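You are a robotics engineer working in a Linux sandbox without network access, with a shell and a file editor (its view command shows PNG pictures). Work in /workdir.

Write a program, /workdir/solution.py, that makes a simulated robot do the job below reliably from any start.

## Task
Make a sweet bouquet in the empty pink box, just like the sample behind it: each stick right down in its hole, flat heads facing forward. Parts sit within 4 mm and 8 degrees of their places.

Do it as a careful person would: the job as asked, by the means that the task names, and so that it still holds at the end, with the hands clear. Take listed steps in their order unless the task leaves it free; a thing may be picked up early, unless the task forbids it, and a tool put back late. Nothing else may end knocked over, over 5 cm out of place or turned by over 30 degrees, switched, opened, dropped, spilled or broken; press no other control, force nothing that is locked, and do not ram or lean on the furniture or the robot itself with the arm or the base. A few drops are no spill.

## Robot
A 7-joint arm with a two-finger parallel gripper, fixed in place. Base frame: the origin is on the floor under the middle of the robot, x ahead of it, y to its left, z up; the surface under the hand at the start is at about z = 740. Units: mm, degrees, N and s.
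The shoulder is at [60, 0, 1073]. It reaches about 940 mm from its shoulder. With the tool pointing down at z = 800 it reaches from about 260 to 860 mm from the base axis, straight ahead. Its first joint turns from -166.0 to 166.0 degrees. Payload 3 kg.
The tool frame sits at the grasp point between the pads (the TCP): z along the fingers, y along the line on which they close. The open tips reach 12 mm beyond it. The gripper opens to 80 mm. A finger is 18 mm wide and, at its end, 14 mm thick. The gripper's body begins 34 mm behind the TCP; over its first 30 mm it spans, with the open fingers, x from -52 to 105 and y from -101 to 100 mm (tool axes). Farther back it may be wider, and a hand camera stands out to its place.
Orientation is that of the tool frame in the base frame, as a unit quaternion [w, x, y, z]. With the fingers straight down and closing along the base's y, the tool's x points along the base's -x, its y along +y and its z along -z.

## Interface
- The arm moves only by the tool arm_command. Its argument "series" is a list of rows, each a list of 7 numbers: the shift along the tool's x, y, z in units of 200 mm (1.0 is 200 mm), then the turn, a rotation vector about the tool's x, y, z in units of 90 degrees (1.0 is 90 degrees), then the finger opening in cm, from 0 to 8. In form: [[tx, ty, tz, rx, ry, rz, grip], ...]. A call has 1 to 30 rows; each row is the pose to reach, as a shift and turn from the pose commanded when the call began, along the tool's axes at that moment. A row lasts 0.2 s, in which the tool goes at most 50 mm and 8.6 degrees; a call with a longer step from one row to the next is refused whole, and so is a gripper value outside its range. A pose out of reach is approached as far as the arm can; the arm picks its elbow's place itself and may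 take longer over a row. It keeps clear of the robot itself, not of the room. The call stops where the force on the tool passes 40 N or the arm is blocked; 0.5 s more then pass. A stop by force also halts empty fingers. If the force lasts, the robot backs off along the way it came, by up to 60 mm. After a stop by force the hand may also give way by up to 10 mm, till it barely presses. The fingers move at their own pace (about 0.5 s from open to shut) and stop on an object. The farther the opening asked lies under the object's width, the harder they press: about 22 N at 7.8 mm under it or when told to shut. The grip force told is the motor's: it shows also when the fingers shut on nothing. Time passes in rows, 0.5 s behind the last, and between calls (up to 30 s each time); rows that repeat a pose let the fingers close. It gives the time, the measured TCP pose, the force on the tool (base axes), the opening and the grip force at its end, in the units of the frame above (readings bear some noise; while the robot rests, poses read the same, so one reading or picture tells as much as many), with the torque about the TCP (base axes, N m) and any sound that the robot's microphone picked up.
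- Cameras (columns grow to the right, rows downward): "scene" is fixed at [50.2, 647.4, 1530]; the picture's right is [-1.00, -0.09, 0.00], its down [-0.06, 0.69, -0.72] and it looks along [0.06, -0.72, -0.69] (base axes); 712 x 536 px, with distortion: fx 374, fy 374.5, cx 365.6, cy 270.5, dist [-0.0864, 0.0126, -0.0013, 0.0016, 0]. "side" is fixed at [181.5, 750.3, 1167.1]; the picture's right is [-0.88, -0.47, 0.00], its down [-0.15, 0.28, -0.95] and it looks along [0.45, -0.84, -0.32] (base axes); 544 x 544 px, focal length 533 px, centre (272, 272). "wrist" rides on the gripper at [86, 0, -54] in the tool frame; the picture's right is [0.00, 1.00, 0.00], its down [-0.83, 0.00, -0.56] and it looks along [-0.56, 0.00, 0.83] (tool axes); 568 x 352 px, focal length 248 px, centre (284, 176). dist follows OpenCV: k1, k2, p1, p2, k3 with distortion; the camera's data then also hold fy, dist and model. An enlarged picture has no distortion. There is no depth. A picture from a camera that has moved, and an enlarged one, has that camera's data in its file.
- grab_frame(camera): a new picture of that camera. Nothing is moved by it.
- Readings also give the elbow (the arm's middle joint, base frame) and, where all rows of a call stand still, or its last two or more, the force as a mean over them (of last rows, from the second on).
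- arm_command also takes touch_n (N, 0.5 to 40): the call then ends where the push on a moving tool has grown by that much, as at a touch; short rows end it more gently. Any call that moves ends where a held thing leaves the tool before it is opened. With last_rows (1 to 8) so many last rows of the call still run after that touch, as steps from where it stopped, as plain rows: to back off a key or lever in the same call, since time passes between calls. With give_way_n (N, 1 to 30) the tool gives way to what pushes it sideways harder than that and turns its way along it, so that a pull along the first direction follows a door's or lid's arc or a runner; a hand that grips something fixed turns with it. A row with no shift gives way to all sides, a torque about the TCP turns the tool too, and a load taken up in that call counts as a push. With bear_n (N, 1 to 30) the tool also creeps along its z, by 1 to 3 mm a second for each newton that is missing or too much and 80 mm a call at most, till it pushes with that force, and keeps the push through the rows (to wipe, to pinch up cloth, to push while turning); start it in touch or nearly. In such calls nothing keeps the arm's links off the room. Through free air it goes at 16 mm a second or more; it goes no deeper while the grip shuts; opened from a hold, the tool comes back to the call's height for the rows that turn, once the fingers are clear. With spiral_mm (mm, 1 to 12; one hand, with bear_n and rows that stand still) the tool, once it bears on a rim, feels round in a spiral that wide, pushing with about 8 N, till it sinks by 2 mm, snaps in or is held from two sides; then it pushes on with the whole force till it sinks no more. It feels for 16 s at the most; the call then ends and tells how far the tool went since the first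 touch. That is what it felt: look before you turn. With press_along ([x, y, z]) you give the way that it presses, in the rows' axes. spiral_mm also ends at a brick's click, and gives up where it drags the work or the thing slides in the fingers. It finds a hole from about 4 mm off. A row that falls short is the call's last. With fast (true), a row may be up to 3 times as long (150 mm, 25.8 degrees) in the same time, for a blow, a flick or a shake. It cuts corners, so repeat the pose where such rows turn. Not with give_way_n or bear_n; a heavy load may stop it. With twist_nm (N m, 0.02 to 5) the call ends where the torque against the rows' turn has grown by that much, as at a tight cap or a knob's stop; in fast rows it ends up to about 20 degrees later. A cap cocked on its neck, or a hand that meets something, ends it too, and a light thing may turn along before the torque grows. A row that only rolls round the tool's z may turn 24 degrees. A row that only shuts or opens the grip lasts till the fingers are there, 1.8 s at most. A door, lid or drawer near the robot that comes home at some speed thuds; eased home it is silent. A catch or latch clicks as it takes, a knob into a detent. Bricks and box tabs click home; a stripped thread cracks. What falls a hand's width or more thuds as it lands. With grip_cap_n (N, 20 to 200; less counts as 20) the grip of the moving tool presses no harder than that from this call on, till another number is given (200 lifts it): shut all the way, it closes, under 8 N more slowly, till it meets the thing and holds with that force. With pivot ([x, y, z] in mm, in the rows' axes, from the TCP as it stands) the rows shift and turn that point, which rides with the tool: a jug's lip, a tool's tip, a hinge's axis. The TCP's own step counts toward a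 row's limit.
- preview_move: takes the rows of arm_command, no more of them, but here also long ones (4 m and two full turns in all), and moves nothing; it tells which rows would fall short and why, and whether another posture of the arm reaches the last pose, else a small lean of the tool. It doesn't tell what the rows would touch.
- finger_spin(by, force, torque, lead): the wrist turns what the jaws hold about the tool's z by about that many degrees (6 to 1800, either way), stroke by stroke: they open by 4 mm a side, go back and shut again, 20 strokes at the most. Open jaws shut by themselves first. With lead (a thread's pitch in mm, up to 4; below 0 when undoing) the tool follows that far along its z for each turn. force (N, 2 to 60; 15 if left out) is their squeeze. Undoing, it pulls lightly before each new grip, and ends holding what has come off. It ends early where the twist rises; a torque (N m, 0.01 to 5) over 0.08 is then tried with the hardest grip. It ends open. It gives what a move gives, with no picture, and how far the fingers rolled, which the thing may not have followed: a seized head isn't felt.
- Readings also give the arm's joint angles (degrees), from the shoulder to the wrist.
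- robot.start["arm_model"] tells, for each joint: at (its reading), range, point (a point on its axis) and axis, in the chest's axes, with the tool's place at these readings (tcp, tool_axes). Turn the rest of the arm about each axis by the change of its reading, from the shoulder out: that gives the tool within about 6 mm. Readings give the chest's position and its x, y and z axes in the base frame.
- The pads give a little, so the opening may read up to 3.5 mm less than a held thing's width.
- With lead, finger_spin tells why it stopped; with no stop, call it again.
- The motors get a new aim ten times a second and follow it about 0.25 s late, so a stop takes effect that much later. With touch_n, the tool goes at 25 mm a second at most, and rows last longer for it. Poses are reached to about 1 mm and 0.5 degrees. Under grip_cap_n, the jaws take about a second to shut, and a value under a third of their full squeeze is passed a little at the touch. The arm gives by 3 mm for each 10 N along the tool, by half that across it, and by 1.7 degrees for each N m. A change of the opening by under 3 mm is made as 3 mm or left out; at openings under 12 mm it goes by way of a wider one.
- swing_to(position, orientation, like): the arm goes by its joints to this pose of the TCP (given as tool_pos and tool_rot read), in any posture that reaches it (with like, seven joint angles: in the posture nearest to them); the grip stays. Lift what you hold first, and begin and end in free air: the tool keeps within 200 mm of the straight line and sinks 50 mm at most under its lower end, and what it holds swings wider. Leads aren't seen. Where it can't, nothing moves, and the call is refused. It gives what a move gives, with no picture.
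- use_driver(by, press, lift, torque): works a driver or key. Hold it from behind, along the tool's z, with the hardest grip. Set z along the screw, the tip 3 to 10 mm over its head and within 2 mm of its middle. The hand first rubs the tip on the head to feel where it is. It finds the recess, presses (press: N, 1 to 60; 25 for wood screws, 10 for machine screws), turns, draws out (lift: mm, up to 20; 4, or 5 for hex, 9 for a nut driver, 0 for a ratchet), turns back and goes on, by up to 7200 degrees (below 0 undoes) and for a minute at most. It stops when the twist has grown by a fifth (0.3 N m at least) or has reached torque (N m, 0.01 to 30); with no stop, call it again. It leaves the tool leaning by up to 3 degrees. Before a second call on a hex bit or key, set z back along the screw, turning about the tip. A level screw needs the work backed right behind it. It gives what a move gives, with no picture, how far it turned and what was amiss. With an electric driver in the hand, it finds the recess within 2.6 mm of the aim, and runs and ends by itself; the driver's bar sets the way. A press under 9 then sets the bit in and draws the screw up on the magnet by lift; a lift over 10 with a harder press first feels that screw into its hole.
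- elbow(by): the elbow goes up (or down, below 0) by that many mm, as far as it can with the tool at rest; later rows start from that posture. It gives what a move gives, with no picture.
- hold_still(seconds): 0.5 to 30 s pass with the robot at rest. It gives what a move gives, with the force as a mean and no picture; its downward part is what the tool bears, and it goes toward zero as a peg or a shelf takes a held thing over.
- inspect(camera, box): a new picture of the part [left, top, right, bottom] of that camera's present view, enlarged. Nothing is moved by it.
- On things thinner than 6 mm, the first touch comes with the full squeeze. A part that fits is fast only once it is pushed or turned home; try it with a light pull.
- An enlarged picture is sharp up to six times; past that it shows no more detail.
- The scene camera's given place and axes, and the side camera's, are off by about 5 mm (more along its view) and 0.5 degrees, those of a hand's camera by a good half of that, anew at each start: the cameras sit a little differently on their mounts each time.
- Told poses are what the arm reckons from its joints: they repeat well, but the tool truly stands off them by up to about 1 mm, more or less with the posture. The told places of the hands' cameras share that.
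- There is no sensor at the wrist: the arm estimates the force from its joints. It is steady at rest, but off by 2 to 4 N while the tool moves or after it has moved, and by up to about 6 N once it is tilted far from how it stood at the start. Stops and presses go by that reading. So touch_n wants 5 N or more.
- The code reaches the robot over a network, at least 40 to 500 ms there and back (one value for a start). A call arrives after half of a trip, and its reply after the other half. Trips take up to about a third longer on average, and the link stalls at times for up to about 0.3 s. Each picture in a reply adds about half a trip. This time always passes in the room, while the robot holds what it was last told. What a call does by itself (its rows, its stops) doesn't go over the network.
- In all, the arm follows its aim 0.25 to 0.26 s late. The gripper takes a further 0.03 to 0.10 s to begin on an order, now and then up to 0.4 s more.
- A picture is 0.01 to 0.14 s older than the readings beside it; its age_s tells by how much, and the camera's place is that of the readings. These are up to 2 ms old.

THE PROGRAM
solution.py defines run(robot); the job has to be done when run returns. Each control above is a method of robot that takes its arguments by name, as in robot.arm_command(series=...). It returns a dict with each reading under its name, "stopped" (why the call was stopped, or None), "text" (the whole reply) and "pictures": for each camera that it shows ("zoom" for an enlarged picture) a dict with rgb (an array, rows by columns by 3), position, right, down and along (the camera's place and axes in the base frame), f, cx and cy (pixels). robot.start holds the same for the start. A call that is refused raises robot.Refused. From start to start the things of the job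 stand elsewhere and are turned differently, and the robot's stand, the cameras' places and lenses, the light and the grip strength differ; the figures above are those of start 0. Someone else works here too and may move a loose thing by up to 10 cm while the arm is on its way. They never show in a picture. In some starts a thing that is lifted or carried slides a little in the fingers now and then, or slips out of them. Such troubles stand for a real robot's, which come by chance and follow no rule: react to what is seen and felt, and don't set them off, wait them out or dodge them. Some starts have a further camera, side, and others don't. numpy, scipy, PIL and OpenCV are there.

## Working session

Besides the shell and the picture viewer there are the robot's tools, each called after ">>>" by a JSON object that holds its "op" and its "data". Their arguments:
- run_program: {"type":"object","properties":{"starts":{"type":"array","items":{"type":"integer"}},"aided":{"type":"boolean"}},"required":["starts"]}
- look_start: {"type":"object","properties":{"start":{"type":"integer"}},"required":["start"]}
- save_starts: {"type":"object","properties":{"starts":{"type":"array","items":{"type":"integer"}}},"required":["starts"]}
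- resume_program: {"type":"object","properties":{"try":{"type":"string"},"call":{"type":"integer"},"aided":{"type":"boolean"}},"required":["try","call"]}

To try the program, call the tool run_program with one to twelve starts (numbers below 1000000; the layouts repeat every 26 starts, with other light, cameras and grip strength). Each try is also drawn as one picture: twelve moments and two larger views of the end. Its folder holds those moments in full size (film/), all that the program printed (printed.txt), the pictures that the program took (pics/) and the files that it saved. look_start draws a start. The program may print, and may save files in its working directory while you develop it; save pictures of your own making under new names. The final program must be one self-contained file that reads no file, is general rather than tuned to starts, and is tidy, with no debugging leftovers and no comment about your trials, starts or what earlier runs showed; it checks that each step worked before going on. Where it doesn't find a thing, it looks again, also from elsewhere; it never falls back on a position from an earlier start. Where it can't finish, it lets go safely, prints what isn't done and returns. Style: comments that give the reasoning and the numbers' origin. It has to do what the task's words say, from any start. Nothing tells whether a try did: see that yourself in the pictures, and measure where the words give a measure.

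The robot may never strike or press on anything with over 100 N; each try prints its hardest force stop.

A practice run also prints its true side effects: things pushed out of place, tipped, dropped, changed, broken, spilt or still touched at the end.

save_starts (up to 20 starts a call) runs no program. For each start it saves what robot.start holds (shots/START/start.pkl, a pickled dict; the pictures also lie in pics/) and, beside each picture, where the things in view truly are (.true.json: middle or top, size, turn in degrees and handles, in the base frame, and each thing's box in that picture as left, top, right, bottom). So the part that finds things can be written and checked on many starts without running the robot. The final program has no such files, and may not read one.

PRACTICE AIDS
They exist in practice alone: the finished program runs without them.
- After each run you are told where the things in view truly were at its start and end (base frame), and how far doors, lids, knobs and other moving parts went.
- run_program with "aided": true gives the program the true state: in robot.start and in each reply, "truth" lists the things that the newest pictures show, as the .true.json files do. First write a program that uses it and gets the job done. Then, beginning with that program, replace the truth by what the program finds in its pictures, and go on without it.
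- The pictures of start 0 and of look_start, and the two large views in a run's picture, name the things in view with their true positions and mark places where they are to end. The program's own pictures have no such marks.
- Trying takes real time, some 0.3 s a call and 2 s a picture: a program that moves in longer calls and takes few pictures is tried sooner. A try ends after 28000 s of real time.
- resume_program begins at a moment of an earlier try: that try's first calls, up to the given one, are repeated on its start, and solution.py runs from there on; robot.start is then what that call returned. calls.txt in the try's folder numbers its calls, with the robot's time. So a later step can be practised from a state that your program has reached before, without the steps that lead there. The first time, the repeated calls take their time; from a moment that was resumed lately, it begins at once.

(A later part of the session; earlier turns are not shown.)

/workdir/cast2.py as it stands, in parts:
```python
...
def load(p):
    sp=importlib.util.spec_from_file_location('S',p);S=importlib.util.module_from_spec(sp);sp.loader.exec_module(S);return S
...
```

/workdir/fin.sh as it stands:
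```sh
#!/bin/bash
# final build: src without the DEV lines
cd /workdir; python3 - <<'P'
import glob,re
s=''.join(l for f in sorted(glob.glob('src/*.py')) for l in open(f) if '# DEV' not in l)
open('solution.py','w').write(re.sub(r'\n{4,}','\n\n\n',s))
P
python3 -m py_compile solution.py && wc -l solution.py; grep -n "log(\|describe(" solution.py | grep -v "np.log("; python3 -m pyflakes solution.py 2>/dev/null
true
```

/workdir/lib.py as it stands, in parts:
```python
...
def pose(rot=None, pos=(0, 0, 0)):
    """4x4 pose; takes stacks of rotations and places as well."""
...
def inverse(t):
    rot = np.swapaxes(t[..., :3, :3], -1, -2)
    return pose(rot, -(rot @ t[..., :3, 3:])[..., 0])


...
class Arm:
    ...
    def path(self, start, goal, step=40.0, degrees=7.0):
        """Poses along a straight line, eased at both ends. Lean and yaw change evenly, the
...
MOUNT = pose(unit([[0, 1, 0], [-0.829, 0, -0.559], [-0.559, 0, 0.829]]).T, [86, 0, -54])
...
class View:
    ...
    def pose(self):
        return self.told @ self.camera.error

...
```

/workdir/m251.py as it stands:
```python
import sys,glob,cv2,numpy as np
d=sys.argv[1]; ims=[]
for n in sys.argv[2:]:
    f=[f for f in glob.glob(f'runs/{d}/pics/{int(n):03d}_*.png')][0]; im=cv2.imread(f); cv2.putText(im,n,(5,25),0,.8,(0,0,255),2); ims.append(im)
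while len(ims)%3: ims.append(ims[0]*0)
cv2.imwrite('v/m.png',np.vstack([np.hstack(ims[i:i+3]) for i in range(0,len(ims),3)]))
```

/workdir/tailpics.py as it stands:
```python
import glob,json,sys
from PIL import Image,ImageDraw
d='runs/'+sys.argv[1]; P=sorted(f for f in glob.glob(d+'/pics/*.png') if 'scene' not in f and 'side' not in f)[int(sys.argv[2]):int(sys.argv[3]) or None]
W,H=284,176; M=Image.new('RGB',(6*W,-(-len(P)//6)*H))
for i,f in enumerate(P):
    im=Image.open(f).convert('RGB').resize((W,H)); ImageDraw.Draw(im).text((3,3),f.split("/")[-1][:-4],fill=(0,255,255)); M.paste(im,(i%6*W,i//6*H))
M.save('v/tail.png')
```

```bash
cd /workdir && python3 m251.py 083_start254 526 534 536 541 543 549 && cp v/m.png v/m1.png && python3 m251.py 083_start256 274 278 285 514 524 530 && cp v/m.png v/m2.png; python3 - <<'E'
import glob,os
for d,ns in (('254',(526,534)),('256',(274,278,514,524))):
    N=[int(os.path.basename(f)[:3]) for f in sorted(glob.glob(f'/workdir/runs/083_start{d}/pics/*.png')) if '000_' not in f]
    L=open(f'/workdir/runs/083_start{d}/calls.txt').read().splitlines(); C=[i for i,l in enumerate(L) if 'grab' in l or 'inspect' in l]
    for a,b in zip(ns[::2],ns[1::2]): print(d,L[C[N.index(a)]:C[N.index(b)]+1])
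E
```

```text
254 ['474 1143.5 s grab_frame', '475 1145.1 s arm_command', '476 1150.4 s arm_command', '477 1151.4 s arm_command', '478 1152.5 s arm_command', '479 1154.5 s arm_command', '480 1156.0 s arm_command', '481 1158.5 s arm_command', '482 1158.7 s grab_frame']
256 ['234 634.6 s grab_frame', '235 636.9 s arm_command', '236 638.8 s arm_command', '237 644.4 s arm_command', '238 644.6 s grab_frame']
256 ['463 1168.4 s grab_frame', '464 1170.0 s arm_command', '465 1175.2 s arm_command', '466 1176.3 s arm_command', '467 1178.3 s arm_command', '468 1180.6 s arm_command', '469 1183.3 s arm_command', '470 1184.8 s arm_command', '471 1188.1 s arm_command', '472 1188.4 s grab_frame']
```

View /workdir/v/m1.png

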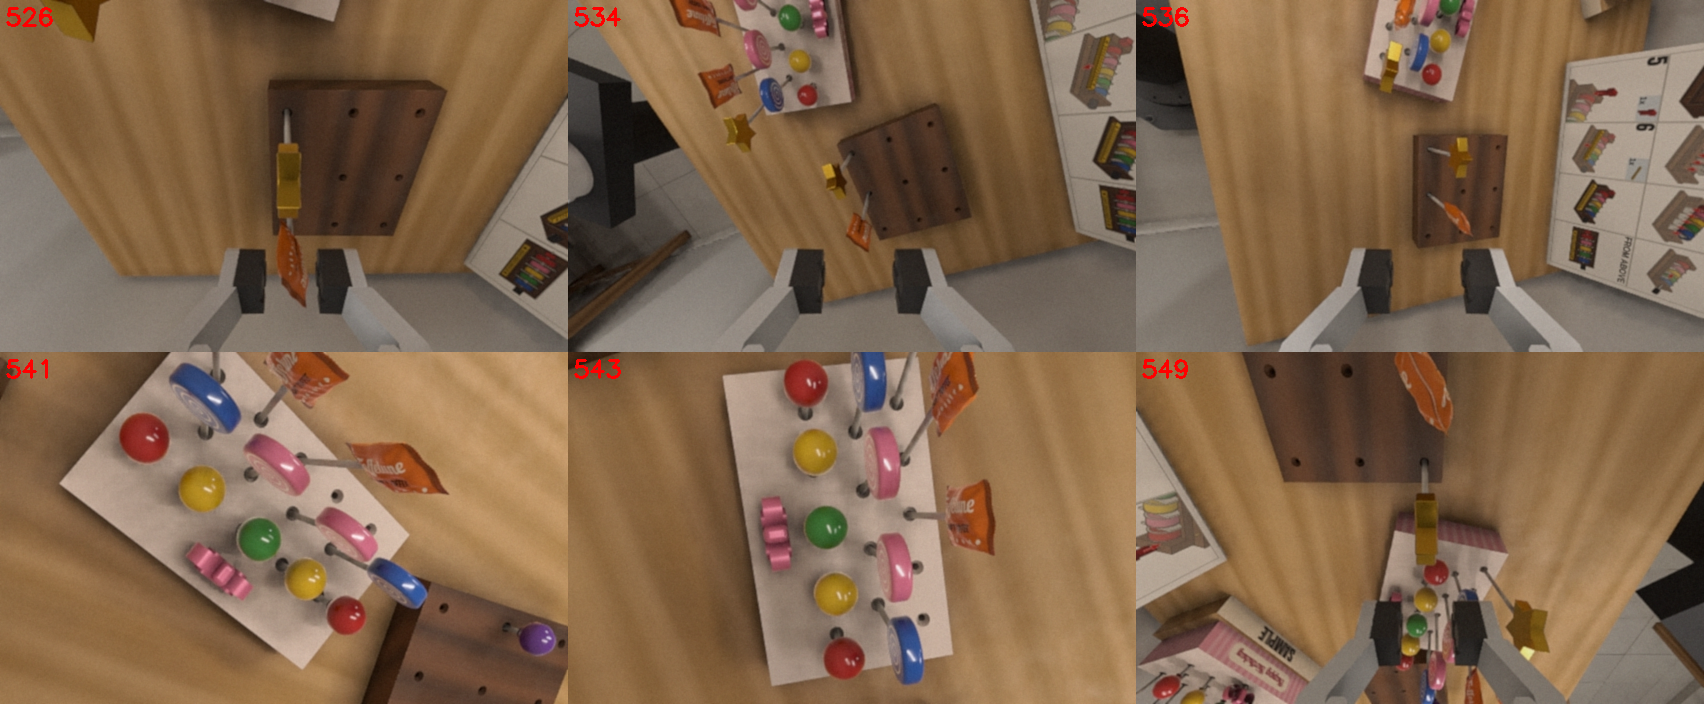

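View /workdir/v/m2.png

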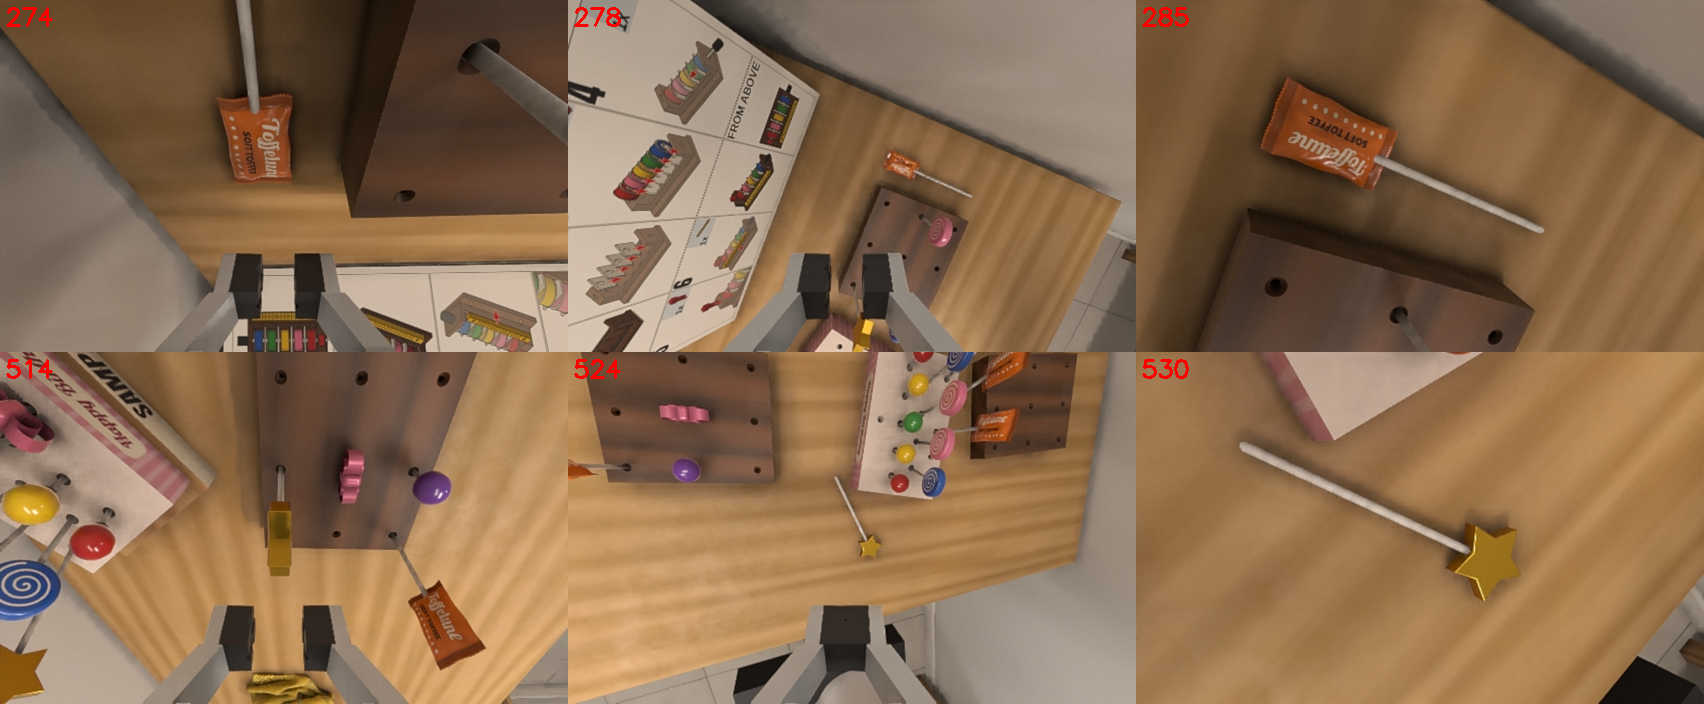

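```bash
cd /workdir && cat src/b_arm.py | sed -n 85,192p; cat > solution.py <<'E'
def run(robot):
    r=robot.start
    print({k:r.get(k) for k in ('stopped','tool_pos','tool_rot','contact_force','ft_torque','gripper_width','grasp_force')})
    g=robot.grab_frame(camera='wrist'); T=g['truth']; T=T.get('things',T) if isinstance(T,dict) else T
    print([(t['centre'],t['yaw'],t['tilt']) for t in T if 'star' in t['name']], g['gripper_width'], g['contact_force'])
E
```

```text
        self.reading = robot.start
        self.aim = self.measured()
        self.opening = 80.0
        self.load = None

    def measured(self):
        w, x, y, z = self.reading["tool_rot"]
        return pose(Rotation.from_quat([x, y, z, w]).as_matrix(), self.reading["tool_pos"])

    def joints(self):
        return np.array(self.reading["joint angles"], float)

    def width(self):
        return self.reading["gripper_width"]

    def span(self):
        """How far apart the fingers are or are about to be."""
        return max(self.opening, self.width())

    def holds(self):
        """The pads give a little, so a held thing reads up to 3.5 mm narrower than it is."""
        return bool(self.load) and max(self.load.width - 4, 1) < self.width() < self.load.width + 4

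    def grip(self, opening):
        self.opening = min(opening, 80.0)
        self.follow([self.aim])

    def rows(self, poses):
        local = inverse(self.aim) @ np.asarray(poses)
        grip = np.full(len(local), self.opening / 10)
        return np.c_[local[:, :3, 3] / 200, turn_of(local[:, :3, :3]) / 90, grip].tolist()

    def path(self, start, goal, step=40.0, degrees=7.0):
        """Poses along a straight line, eased at both ends. Lean and yaw change evenly, the
        yaw that way round which keeps the last joint inside its range."""
        ends = np.array([start, goal])
        lean, yaw = lean_and_yaw(ends[:, :3, :3])
        change = wrap(yaw[1] - yaw[0])
        shift = goal[:3, 3] - start[:3, 3]
        if np.abs(turn_of(start[:3, :3].T @ goal[:3, :3])).max() > 5 or np.linalg.norm(shift) > 80:
            q = self.model.posture(ends)[0]
            wanted = (q[1, 0] - q[0, 0]) - (q[1, 6] - q[0, 6])
            change = wanted + wrap(change - wanted)
        count = max(np.linalg.norm(shift) / step, (np.linalg.norm(lean[1] - lean[0]) + abs(change)) / degrees)
        ramp = np.arange(np.ceil(count) + 2) + 1
        s = np.cumsum(np.minimum(np.minimum(ramp, ramp[::-1]), 3))[:, None]
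        s = s / s[-1]
        rot = turn(lean[0] + s * (lean[1] - lean[0])) @ turn((yaw[0] + s * change) * EZ) @ DOWN
        return pose(rot, start[:3, 3] + s * shift)

    def follow(self, poses, **options):
        """Runs through the poses; tells whether the last one was reached. After a stop, or
        a row that fell short, the robot counts on from about where the tool stands. What is
        wrong with that guess is worked off over the next readings, each good to 0.5 mm."""
        for first in range(0, len(poses), 30):
            part = poses[first:first + 30]
            self.reading = self.robot.arm_command(series=self.rows(part), **options)
            short = any(key.startswith("out of reach") for key in self.reading)
            if self.reading["stopped"] or short:
                self.aim = self.measured()
                return False
            self.aim = between(part[-1], self.measured(), 0.35)
        return True

    def move(self, goal, step=40.0, **options):
        return self.follow(self.path(self.aim, goal, step), **options)

    def astray(self):
        """Whether the arm has wandered far from the posture that was planned for."""
        return np.abs(self.model.posture(self.aim[None])[0] - self.joints()).max() > 30

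    def settle(self):
        """Lifts the elbow again, if need be."""
        if self.astray():
            before = self.joints()  # DEV
            self.reading = self.robot.elbow(by=300)
            self.aim = between(self.aim, self.measured(), 0.35)
            log("      settle", np.abs(self.model.posture(self.aim[None])[0] - before).max(), np.abs(self.model.posture(self.aim[None])[0] - self.joints()).max())  # DEV

    def swing(self, posture):
        """Goes by the joints, in stages of 30 degrees, since the robot may refuse a wide swing.
        Tells whether it got there."""
        stages = np.linspace(self.joints(), posture, 2 + int(np.abs(posture - self.joints()).max() / 30))[1:]
        for tool, q in zip(self.model.forward(stages)[0], stages):
            x, y, z, w = Rotation.from_matrix(tool[:3, :3]).as_quat().tolist()
            try:
                self.reading = self.robot.swing_to(position=tool[:3, 3].tolist(), orientation=[w, x, y, z], like=q.tolist())
            except self.robot.Refused:
                return False
            self.aim = self.measured()
            if self.reading["stopped"]:
                return False
        return True

    def touch(self, goal, force, step=3.0):
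        """Goes toward a pose till the push has grown by `force`. A stop takes 0.25 s, in which
        rows of 3 mm go 4 mm. The force reading wanders, so a stop counts only if it comes
        again at the same place."""
        for _ in range(4):
            start, way = self.aim, unit((goal - self.aim)[:3, 3])
            if self.move(goal, step, touch_n=force):
                return
            gained = (self.aim - start)[:3, 3] @ way
            self.aim = pose(goal[:3, :3], start[:3, 3] + gained * way)      # a touch ends on the row's line
            if gained < 3 or difference(self.aim, goal)[0] < 3 or self.load and not self.holds():
                return
            log("      stop", difference(goal, self.measured())[0], np.array(self.reading["contact_force"]))  # DEV
```

>>> {"op": "resume_program", "data": {"try": "083_start254", "call": 477, "aided": true}}

```text
start 254: the program crashed; ended at 1152 s after 1 calls; force stops 1, the hardest at 55 N; side effects: none; picture: runs/084_start254/film.png
truly, at the start (base frame, mm): bouquet box middle [500.0, 413.0, 762.0], turned 119.0 degrees; ball lollipop middle [253.0, 640.0, 785.0], turned -38.0 degrees; ball lollipop middle [370.0, 549.0, 785.0], turned -38.0 degrees; swirl lollipop middle [292.0, 688.0, 806.0], turned -38.0 degrees; bow pick middle [350.0, 643.0, 774.0], turned -38.0 degrees; swirl lollipop middle [409.0, 598.0, 806.0], turned -38.0 degrees; toffee pick middle [330.0, 736.0, 831.0], turned -38.0 degrees; star pick middle [389.0, 690.0, 828.0], turned -38.0 degrees; toffee pick middle [506.0, 698.0, 747.0], turned 63.0 degrees; ball lollipop middle [635.0, 278.0, 785.0], turned -47.0 degrees; ball lollipop middle [795.0, 91.0, 753.0], turned -120.0 degrees; ball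 lollipop middle [736.0, 170.0, 785.0], turned -47.0 degrees; swirl lollipop middle [681.0, 321.0, 806.0], turned -47.0 degrees; swirl lollipop middle [782.0, 214.0, 806.0], turned -47.0 degrees; star pick middle [725.0, 361.0, 828.0], turned -47.0 degrees; toffee pick middle [825.0, 254.0, 831.0], turned -47.0 degrees
truly, at the end (base frame, mm): bouquet box middle [500.0, 414.0, 762.0], turned 119.0 degrees; ball lollipop middle [494.0, 456.0, 793.0], turned 96.0 degrees; ball lollipop middle [553.0, 353.0, 792.0], turned 96.0 degrees; swirl lollipop middle [498.0, 385.0, 815.0], turned -61.0 degrees; bow pick middle [541.0, 437.0, 783.0], turned -61.0 degrees; swirl lollipop middle [520.0, 347.0, 813.0], turned -60.0 degrees; toffee pick middle [458.0, 394.0, 840.0], turned -61.0 degrees; star pick middle [634.0, 280.0, 828.0], turned 133.0 degrees; toffee pick middle [684.0, 226.0, 831.0], turned -17.0 degrees; ball lollipop middle [514.0, 422.0, 794.0], turned 117.0 degrees; ball lollipop middle [475.0, 490.0, 792.0], turned -130.0 degrees; ball lollipop middle [534.0, 386.0, 793.0], turned -151.0 degrees; swirl lollipop middle [453.0, 465.0, 813.0], turned -60.0 degrees; swirl lollipop middle [474.0, 427.0, 815.0], turned -61.0 degrees; star pick middle [504.0, 310.0, 833.0], turned 120.0 degrees; toffee pick middle [483.0, 348.0, 839.0], turned 119.0 degrees
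{'stopped': 'stopped in row 1: the force on the tool passed its limit at 55 N (the readings are from after the stop); the commanded pose is now the measured one', 'tool_pos': [634.4, 278.5, 888.5], 'tool_rot': [0.002, 0.401, 0.916, 0.001], 'contact_force': [-0.7, 0.4, 1.9], 'ft_torque': [0.1, -0.04, 0.02], 'gripper_width': 19.7, 'grasp_force': 4.8}
Traceback (most recent call last):
  File "solution.py", line 5, in run
    print([(t['centre'],t['yaw'],t['tilt']) for t in T if 'star' in t['name']], g['gripper_width'], g['contact_force'])
                                                                                ~^^^^^^^^^^^^^^^^^
KeyError: 'gripper_width'
```

```bash
cd /workdir && ./fin.sh >/dev/null; md5sum solution.py; grep -n "^GAP\|^HOVER" src/*.py; cat > allstops.py <<'E'
import pickle,glob,re,numpy as np
n=0
for f in sorted(glob.glob('runs/0[2-7]*/states.pkl')):
    try: D=pickle.load(open(f,'rb'))
    except Exception as e: continue
    C=D.get('calls',[])
    for i,(nm,k,r) in enumerate(C):
        s=np.array(k['series']) if 'series' in k else None
        if s is not None and len(s)==1 and s[0,6]==0: n+=1
        st=r.get('stopped') or ''
        if 'limit' in st: print(f.split('/')[1],i,nm,s is not None and (len(s),(s[-1,:3]*200).round().tolist(),round(s[-1,6]*10)),k.get('touch_n'),st[:75],r['tool_pos'],r['contact_force'],C[i-1][2].get('gripper_width'),r['gripper_width'])
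print(n,'shuts')
E
python3 allstops.py
```

```text
e3a1380a4fa4650b8542990f619eb339  solution.py
src/i_plan.py:5:GAP = 4.0           # between each pad and the head while the open hand comes or goes
src/i_plan.py:6:HOVER = 60.0        # the hand stops and looks this far back from a sweet
026_start7 757 arm_command (1, [0.0, 0.0, 0.0], 0) None stopped in row 1: the force on the tool passed its limit at 40 N (the readi [671.4, 347.8, 896.8] [-1.2, 0.1, -1.9] 21.8 24.2
028_start110 588 arm_command (1, [0.0, 0.0, 0.0], 0) None stopped in row 1: the force on the tool passed its limit at 40 N (the readi [672.7, 131.8, 889.0] [-0.4, -1.2, 0.4] 19.9 12.1
028_start110 696 arm_command (1, [0.0, 0.0, 0.0], 0) None stopped in row 1: the force on the tool passed its limit at 40 N (the readi [616.0, 285.3, 888.3] [-1.5, -1.3, -0.2] 19.9 12.1
028_start110 1578 arm_command (1, [0.0, 0.0, 0.0], 0) None stopped in row 1: the force on the tool passed its limit at 40 N (the readi [619.5, 281.1, 889.1] [-0.3, -0.4, 0.3] 20.3 12.1
028_start110 1800 arm_command (1, [0.0, 0.0, 0.0], 0) None stopped in row 1: the force on the tool passed its limit at 40 N (the readi [669.9, 127.6, 889.1] [-2.2, -1.1, -0.2] 19.9 12.1
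034_start128 867 arm_command (8, [15.0, 26.0, -3.0], 0) None stopped in row 5: the force on the tool passed its limit at 40 N (the readi [230.8, 782.8, 771.7] [0.9, 0.5, -1.1] 0.0 0.0
078_start5089 310 arm_command (22, [21.0, -118.0, 0.0], 0) 18.0 stopped in row 8: the force on the tool passed its limit at 40 N (the readi [733.7, 166.2, 766.4] [0.2, -1.0, 1.8] 0.0 0.1
078_start5116 568 arm_command (6, [-0.0, -2.0, -52.0], 0) None stopped in row 5: the force on the tool passed its limit at 40 N (the readi [369.1, 554.4, 927.9] [0.5, -0.7, 7.0] 14.1 0.0
2426 shuts
```

```bash
cd /workdir; python3 - <<'E'
import glob,os
P=sorted(f for f in glob.glob('/workdir/runs/083_start257/pics/*.png') if 'scene' not in f and 'side' not in f)
N=[os.path.basename(f)[:3] for f in P]; print(N.index('515'),N.index('752'))
os.system(f"python3 tailpics.py 083_start257 {N.index('515')} {N.index('515')+54}")
E
```

```text
117 172
```

View /workdir/v/tail.png

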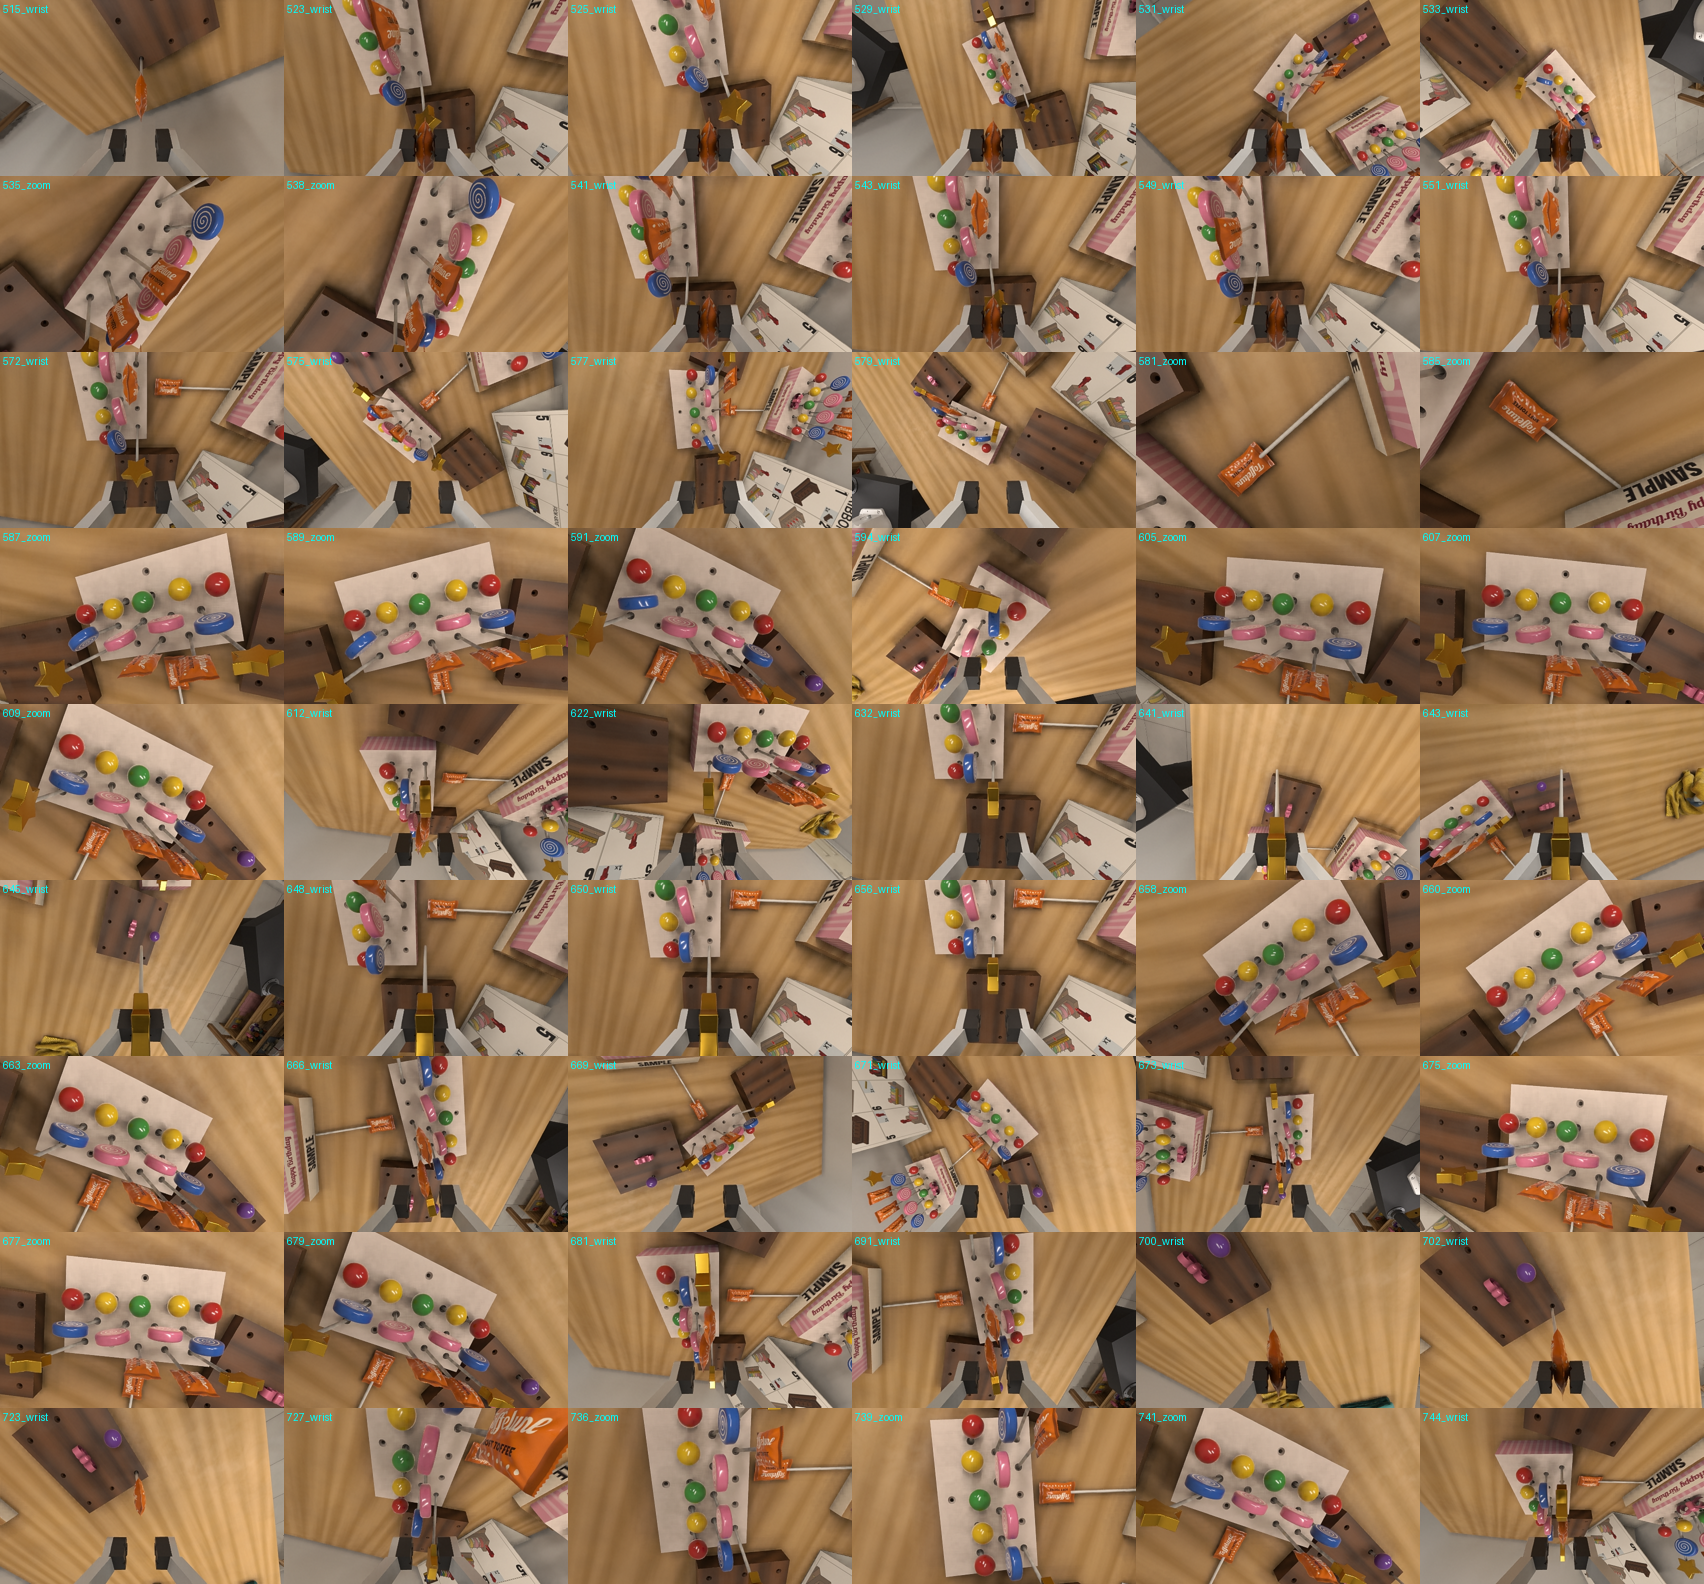

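```bash
cd /workdir && python3 m251.py 083_start257 493 496 502 504 511 515 523 525 529; python3 - <<'E'
import glob,os,json
from dev import *
d='257'
F=[f for f in sorted(glob.glob(f'/workdir/runs/083_start{d}/pics/*.png')) if '000_' not in f]; N=[int(os.path.basename(f)[:3]) for f in F]
L=open(f'/workdir/runs/083_start{d}/calls.txt').read().splitlines(); C=[i for i,l in enumerate(L) if 'grab' in l or 'inspect' in l]
for i in range(C[N.index(493)],C[N.index(529)]+1):
    if i in C:
        p=json.load(open(F[C.index(i)][:-3]+'json')); T=pose(np.array([p['right'],p['down'],p['along']]).T,p['position'])@inverse(MOUNT)
        print(L[i],N[C.index(i)],T[:3,3],(100*T[:3,2]).round(),(100*T[:3,0]).round())
    else: print(L[i])
E
```

```text
445 1063.2 s grab_frame 493 [560.8 464.5 964.3] [  -2.    2. -100.] [-81.  59.   3.]
446 1065.0 s arm_command
447 1067.7 s arm_command
448 1067.9 s grab_frame 496 [413.7 670.2 949.4] [  -1.    3. -100.] [-72.  69.   2.]
449 1069.5 s arm_command
450 1074.8 s arm_command
451 1075.9 s arm_command
452 1077.9 s arm_command
453 1080.1 s arm_command
454 1080.3 s grab_frame 502 [455.6 580.8 943.1] [ 24. -17. -95.] [-77.  56. -30.]
455 1081.9 s arm_command
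456 1082.1 s grab_frame 504 [455.8 541.2 943. ] [ 23. -17. -96.] [-78.  56. -29.]
457 1083.6 s arm_command
458 1090.2 s arm_command
459 1092.0 s arm_command
460 1093.1 s arm_command
461 1095.1 s arm_command
462 1095.3 s grab_frame 511 [453.8 542.9 950.1] [ 23. -17. -96.] [-78.  56. -29.]
463 1100.0 s arm_command
464 1101.5 s arm_command
465 1103.0 s arm_command
466 1103.2 s grab_frame 515 [735.6 164.5 955.9] [   1.    1. -100.] [-28.  96.   1.]
467 1104.9 s arm_command
468 1110.2 s arm_command
469 1111.4 s arm_command
470 1113.3 s arm_command
471 1115.5 s arm_command
472 1118.4 s arm_command
473 1120.3 s arm_command
474 1120.5 s grab_frame 523 [608.8 470.7 955.6] [-12.   9. -99.] [-80.  58.  15.]
475 1122.3 s arm_command
476 1122.6 s grab_frame 525 [608.6 430.5 956.3] [-10.  13. -99.] [-80.  58.  16.]
477 1124.3 s arm_command
478 1126.3 s arm_command
479 1128.3 s arm_command
480 1128.5 s grab_frame 529 [ 537.4  482.9 1079.2] [-26.   6. -96.] [-60.  78.  21.]
```

View /workdir/v/m.png

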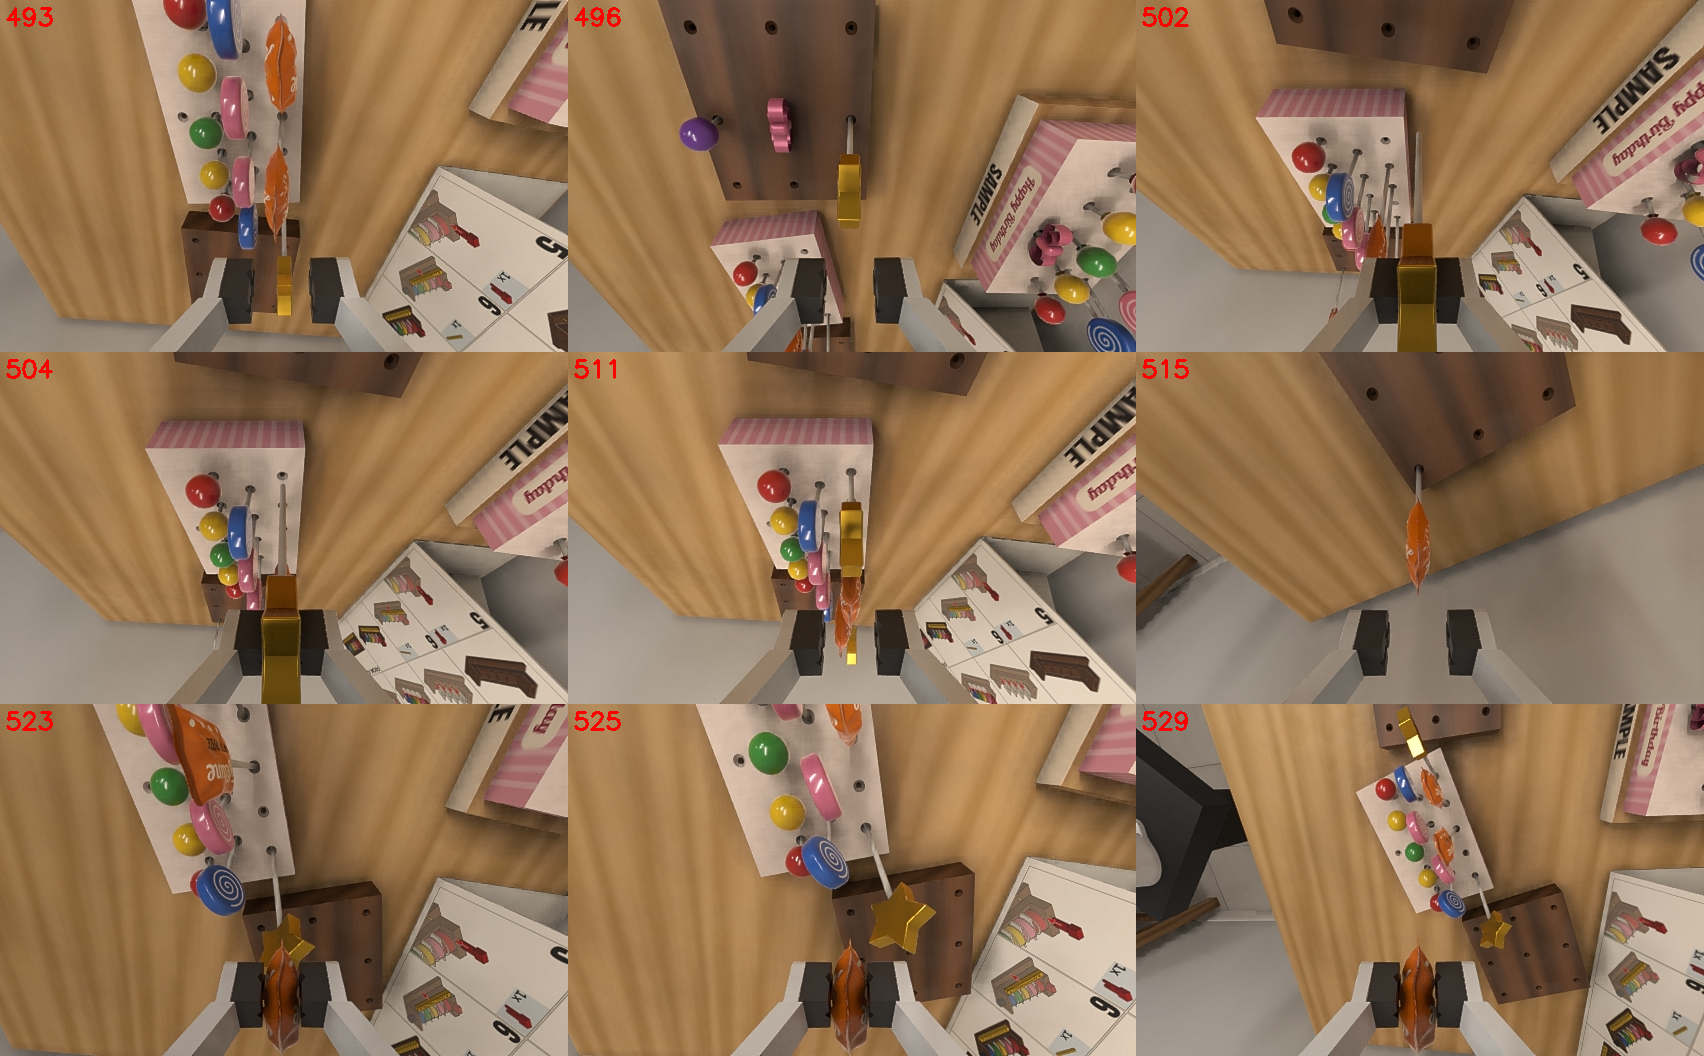

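```bash
cd /workdir; cat src/g_room.py; cat > solution.py <<'E'
def run(robot):
    r=robot.start
    print({k:r.get(k) for k in ('stopped','tool_pos','tool_rot','contact_force','gripper_width','joint angles')})
    g=robot.grab_frame(camera='scene'); T=g['truth']; T=T.get('things',T) if isinstance(T,dict) else T
    print([(t['name'][:4],t['centre'],t['yaw'],t['tilt']) for t in T if t['name'][:3] in ('sta','tof','bou')])
    robot.grab_frame(camera='wrist')
E
cp solution.py v/probe.py
```

```text
# ---------------------------------------------------------------- keeping clear

FAR = 25.0          # more room than this counts for nothing
NEED = 2.0          # room at the work: about 1 mm each for the arm and for what it has seen
FINGER_POINTS, PALM_POINTS = box_points(FINGER, 99), box_points(PALM, 45)
LINK_RADII = np.repeat([56, 80], [4, 6])


def link_balls(model, q):
    """The middles of the balls that stand for the last link, the wrist and the forearm."""
    tools, points, axes = model.forward(q)
    elbow, wrist = points[:, 3], points[:, 5]
    return np.stack([backed(tools, by)[:, :3, 3] for by in (140, 175, 210, 245)]
                    + [wrist + side * 45 * axes[:, 5] for side in (-1, 1)]
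                    + [wrist + share * (elbow - wrist) for share in (0.25, 0.5, 0.75, 1)], 1)


class Obstacles:
    """What the arm has to keep clear of. Rooms are in mm, for stacks of poses. Fingertips
    may come 2 mm nearer to a level top than to anything else, since its height is known
    best; the rest of the hand stays 3 mm farther off, the arm's links by their thickness."""

    def __init__(self, model, table, holders, sweets):
        self.model, self.table, self.holders = model, table, holders
        rims = [carry(holder.pose, holder.outline(4)[0]) for holder in holders]
        self.balls = np.vstack([[0, 0, 0, 0]] + [sweet.body() for sweet in sweets]
                               + [np.c_[rim, np.zeros(len(rim))] for rim in rims])
        self.tree = cKDTree(self.balls[:, :3])

    def to_solids(self, points):
        """Distance from the table, the walls, the pillars and the blocks."""
        room = np.minimum(points[..., 2] - self.table.z, self.table.distance(points))
        for holder in self.holders:
            near = np.abs(points - holder.pose[:3, 3]).max(-1) < 240
            near &= points[..., 2] < holder.pose[2, 3] + 4 * FAR
            room[near] = np.minimum(room[near], holder.distance(points[near]))
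        return room

    def to_balls(self, points, limit=FAR):
        distance, index = self.tree.query(points, distance_upper_bound=limit + STICK_RADIUS)
        return np.minimum(distance - self.balls[index % len(self.balls), 3], limit)

    def to_all(self, points, limit=FAR):
        return np.minimum(self.to_solids(points), self.to_balls(points, limit))

    def hand_room(self, tools, openings):
        openings = np.broadcast_to(openings, len(tools))
        finger = FINGER_POINTS + openings[:, None, None] / 2 * EY
        fingers = carry(tools, np.concatenate([finger, finger * (1, -1, 1)], 1))
        room = np.minimum(self.to_solids(fingers).min(1) + 2, self.to_solids(carry(tools, PALM_POINTS)).min(1) - 3)
        return np.minimum(room, hand_to_balls(tools, openings, self.balls))

    def links_room(self, q):
        return (self.to_all(link_balls(self.model, q), LINK_RADII.max() + FAR) - LINK_RADII).min(1)

    def arm_room(self, tools):
        """The room with the elbow up, and those postures; -1 within 2 degrees of a joint's limit."""
        q, slack = self.model.posture(tools)
        return np.where(slack > 2, self.links_room(q), -1), q

    def sweet_room(self, kind, places):
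        return (self.to_all(carry(places, kind.body[:, :3])) - kind.body[:, 3]).min(1)

    def brink(self, tools):
        """By how much a held sweet is too near the table's edge: if it slips out, it may bounce
        and roll about as far as it falls."""
        return np.maximum(tools[..., 2, 3] - self.table.z - self.table.inside(tools[..., :3, 3]), 0)

    def in_the_open(self, points):
        """Whether nothing stands higher than a lying sweet within 120 mm of these points."""
        around = lattice(span(-120, 120, 30), span(-120, 120, 30), [self.table.z + 50])
        return self.to_all((points * (1, 1, 0))[..., None, :] + around, 40).min(-1) > 25

    def in_sight(self, target, eyes):
        """Whether the lines from a target to the eyes are free, but for the first 35 mm."""
        lines = target + unit(eyes - target)[:, None] * np.arange(35, 260, 8)[:, None]
        return self.to_all(lines).min(1) > 6


def hand_to_balls(tools, openings, balls):
    """The room between the hand and small balls. All its boxes lie within x = 27 +- 79, y = +-105 and z = -145 to 12."""
    if len(tools) > 64:         # in small batches, which take little memory and few of the balls
        return np.concatenate([hand_to_balls(tools[i:i + 64], openings[i:i + 64], balls) for i in range(0, len(tools), 64)])
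    room = np.full(len(tools), FAR)
    low, high = tools[:, :3, 3].min(0) - 200, tools[:, :3, 3].max(0) + 200
    balls = balls[((balls[:, :3] > low) & (balls[:, :3] < high)).all(1)]
    local = carry(inverse(tools), balls[:, :3])
    x, y, z = np.moveaxis(local, -1, 0)
    which, ball = np.nonzero((np.abs(x - 27) < 79 + FAR) & (np.abs(y) < 105 + FAR) & (z > -145 - FAR) & (z < 12 + FAR))
    local = local[which, ball]
    from_pad = np.c_[local[:, 0], np.abs(local[:, 1]) - openings[which] / 2, local[:, 2]]
    distances = [box_distance(np.abs(points - box.mean(0)) - (box[1] - box[0]) / 2) - margin
                 for points, boxes, margin in ((from_pad, FINGER, 0), (local, PALM, 3)) for box in boxes]
    np.minimum.at(room, which, functools.reduce(np.minimum, distances) - balls[ball, 3])
    return room


class Load:
    """A sweet in the hand: its pose in the tool frame, now and as it was taken."""

    def __init__(self, sweet, grip, width):
        self.sweet, self.grip, self.taken, self.width = sweet, grip, grip, width
        self.unsure = False     # it has not gone into a hole, so it may not lie as it seems to


def stations_above(tool, load=None):
    """A pose and poses higher up, also nearer to the base and more upright, as reach and
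    walls may ask for. A leaning stick may have to go along its own line, past its neighbours."""
    inward = -unit(tool[:3, 3] * (1, 1, 0))
    lean, _ = lean_and_yaw(tool[:3, :3])
    found = [tool]
    for height, (way, share) in itertools.product((930, 1000, 1080, 1150), ((0, 0), (70, 0.3), (180, 0.7))):
        if height > tool[2, 3] - way / 3:
            place = (*(tool[:3, 3] + way * inward)[:2], max(height, tool[2, 3]))
            found.append(pose(turn(-share * lean) @ tool[:3, :3], place))
    line = (tool @ load.grip)[:3, 2] if load else -tool[:3, 2]
    if 4 < angle_between(line, EZ) < 50:
        found += [shifted(tool, by * line) for by in (90, 140)]
    return np.array(found)


def find_way(arm, obstacles, start, goal, opening, load=None, wary=True):
    """The shortest clear way from pose to pose, over a station above each end. Gives the
    poses to go to, one after the other, or None. A wary way is for a slow arm: it may stay
    narrow for as long as the hand does not turn."""
    def rooms(tools):
        room = np.minimum(obstacles.arm_room(tools)[0], obstacles.hand_room(tools, opening))
        return np.minimum(room, obstacles.sweet_room(load.sweet.kind, tools @ load.grip)) if load else room

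    ends = np.array([start, goal])
    first, last = arm.model.posture(ends)[0]
    first = arm.joints() if np.array_equal(start, arm.aim) else first
    at_ends = np.minimum(rooms(ends) - 1, NEED)

    def asked(tools):
        """The room asked for grows to 12 mm away from the ends, where the arm goes faster."""
        moved = np.linalg.norm(carry(tools, 100 * np.eye(3))[:, None] - carry(ends, 100 * np.eye(3)), axis=-1).max(-1)
        unturned = np.abs(tools[:, None, :3, :3] - ends[:, :3, :3]).max((2, 3)) < 0.01
        return np.minimum((at_ends + np.where(unturned & wary, 0.015, 0.12) * moved).min(1), 12)

    checked = {}

    def leg_clear(a, b):
        key = a.tobytes() + b.tobytes()
        if key not in checked:
            tools = arm.path(a, b, step=10, degrees=3.5)
            checked[key] = (rooms(tools) >= asked(tools)).all()
        return checked[key]

    def arm_follows(legs):
        """With the elbow as it will wander. Up to 70 degrees of that can be taken back."""
        tools = np.concatenate([arm.path(a, b, step=20, degrees=6) for a, b in legs])
        q = arm.model.track(first, tools)
        return (q is not None and np.abs(q[-1] - last).max() < max(70, np.abs(q[0] - arm.model.posture(tools[:1])[0]).max())
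                and (obstacles.links_room(q) >= np.minimum(asked(tools), obstacles.links_room(q[:1])) - 10).all())

    def length(legs):
        return sum(np.linalg.norm((b - a)[:3, 3]) + 30 + 3 * obstacles.brink(b) * bool(load) for a, b in legs)

    outs, ins = ([tools[0], *tools[1:][(rooms(tools) >= asked(tools))[1:]]]
                 for tools in (stations_above(end, load) for end in ends))
    ways = sorted(([(a, b) for a, b in ((start, out), (out, into), (into, goal)) if np.any(a != b)]
                   for out in outs for into in ins), key=length)
    free = (legs for legs in ways if all(leg_clear(*leg) for leg in legs[:1] + legs[:0:-1]))
    return next(([b for _, b in legs] for legs in itertools.islice(free, 12) if not legs or arm_follows(legs)), None)


def backdrops(obstacles, tool, load):
    """Poses near the given one and turned like it, from which the camera sees the held stick
    against bare wood; the nearest first."""
    table, kind = obstacles.table, load.sweet.kind
    shifts = lattice(span(-200, 200, 40), span(-200, 200, 40), (0, 60, 120))
    shifts = shifts[obstacles.brink(shifted(tool, shifts)) < obstacles.brink(tool) + 20]
    shifts = shifts[np.argsort(np.linalg.norm(shifts, axis=1))]
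    points = carry(tool @ load.grip, np.outer((0.6, 0.8, 1, 1.15), kind.tip))
    lines = points + span(0, 600, 10)[:, None, None] * unit(points - (tool @ MOUNT)[:3, 3]) + shifts[:, None, None]
    room = np.min([obstacles.to_balls(lines) - 8, table.distance(lines), table.inside(lines)]
                  + [holder.distance(lines) - 8 for holder in obstacles.holders if holder.shade == "white"], 0)
    ended = lines[..., 2] < table.z
    tools = shifted(tool, shifts[((room > 0) | ended).all((1, 2)) & ended[:, -1].all(1)])
    if not len(tools):
        return tools
    room = np.min([obstacles.hand_room(tools, load.width), obstacles.arm_room(tools)[0],
                   obstacles.sweet_room(kind, tools @ load.grip)], 0)
    return tools[room > 12]


def view_poses(arm, obstacles, target, distance, wanted):
    """Tool poses from which the camera looks at a target, as nearly as can be from the
    wanted direction; the best first. The target lies 6 degrees off the picture's middle,
    away from the fingers."""
    aside = unit(np.cross(wanted, (0.3, 0.9, 0.1)))
    offs = [(0, 0)] + list(itertools.product((14, 28, 42), range(0, 360, 45)))
    ways = np.array([turn(about * wanted) @ turn(off * aside) @ wanted for off, about in offs])
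    ways = ways[ways[:, 2] > 0.55]
    rolls = pose(turn(np.arange(0, 360, 20)[:, None] * EZ) @ turn(-6 * EX))
    tools = (frame_of(-ways, (0.3, 0.9, 0), target + distance * ways)[:, None] @ rolls @ inverse(MOUNT)).reshape(-1, 4, 4)
    cost = np.repeat(angle_between(ways, wanted) + 25 * ~obstacles.in_sight(target, target + distance * ways), len(rolls))
    lean = angle_between(tools[:, :3, 2], -EZ)
    room, q = obstacles.arm_room(tools)
    cost += 0.5 * np.maximum(lean - 30, 0) + 0.06 * np.abs(q - arm.joints()).max(1)
    if arm.load:
        room = np.minimum(room, obstacles.sweet_room(arm.load.sweet.kind, tools @ arm.load.grip))
        cost += obstacles.brink(tools) / 5
    good = (lean < 55) & (np.minimum(room, obstacles.hand_room(tools, arm.span())) > 15)
    return tools[good][np.argsort(cost[good])]
```

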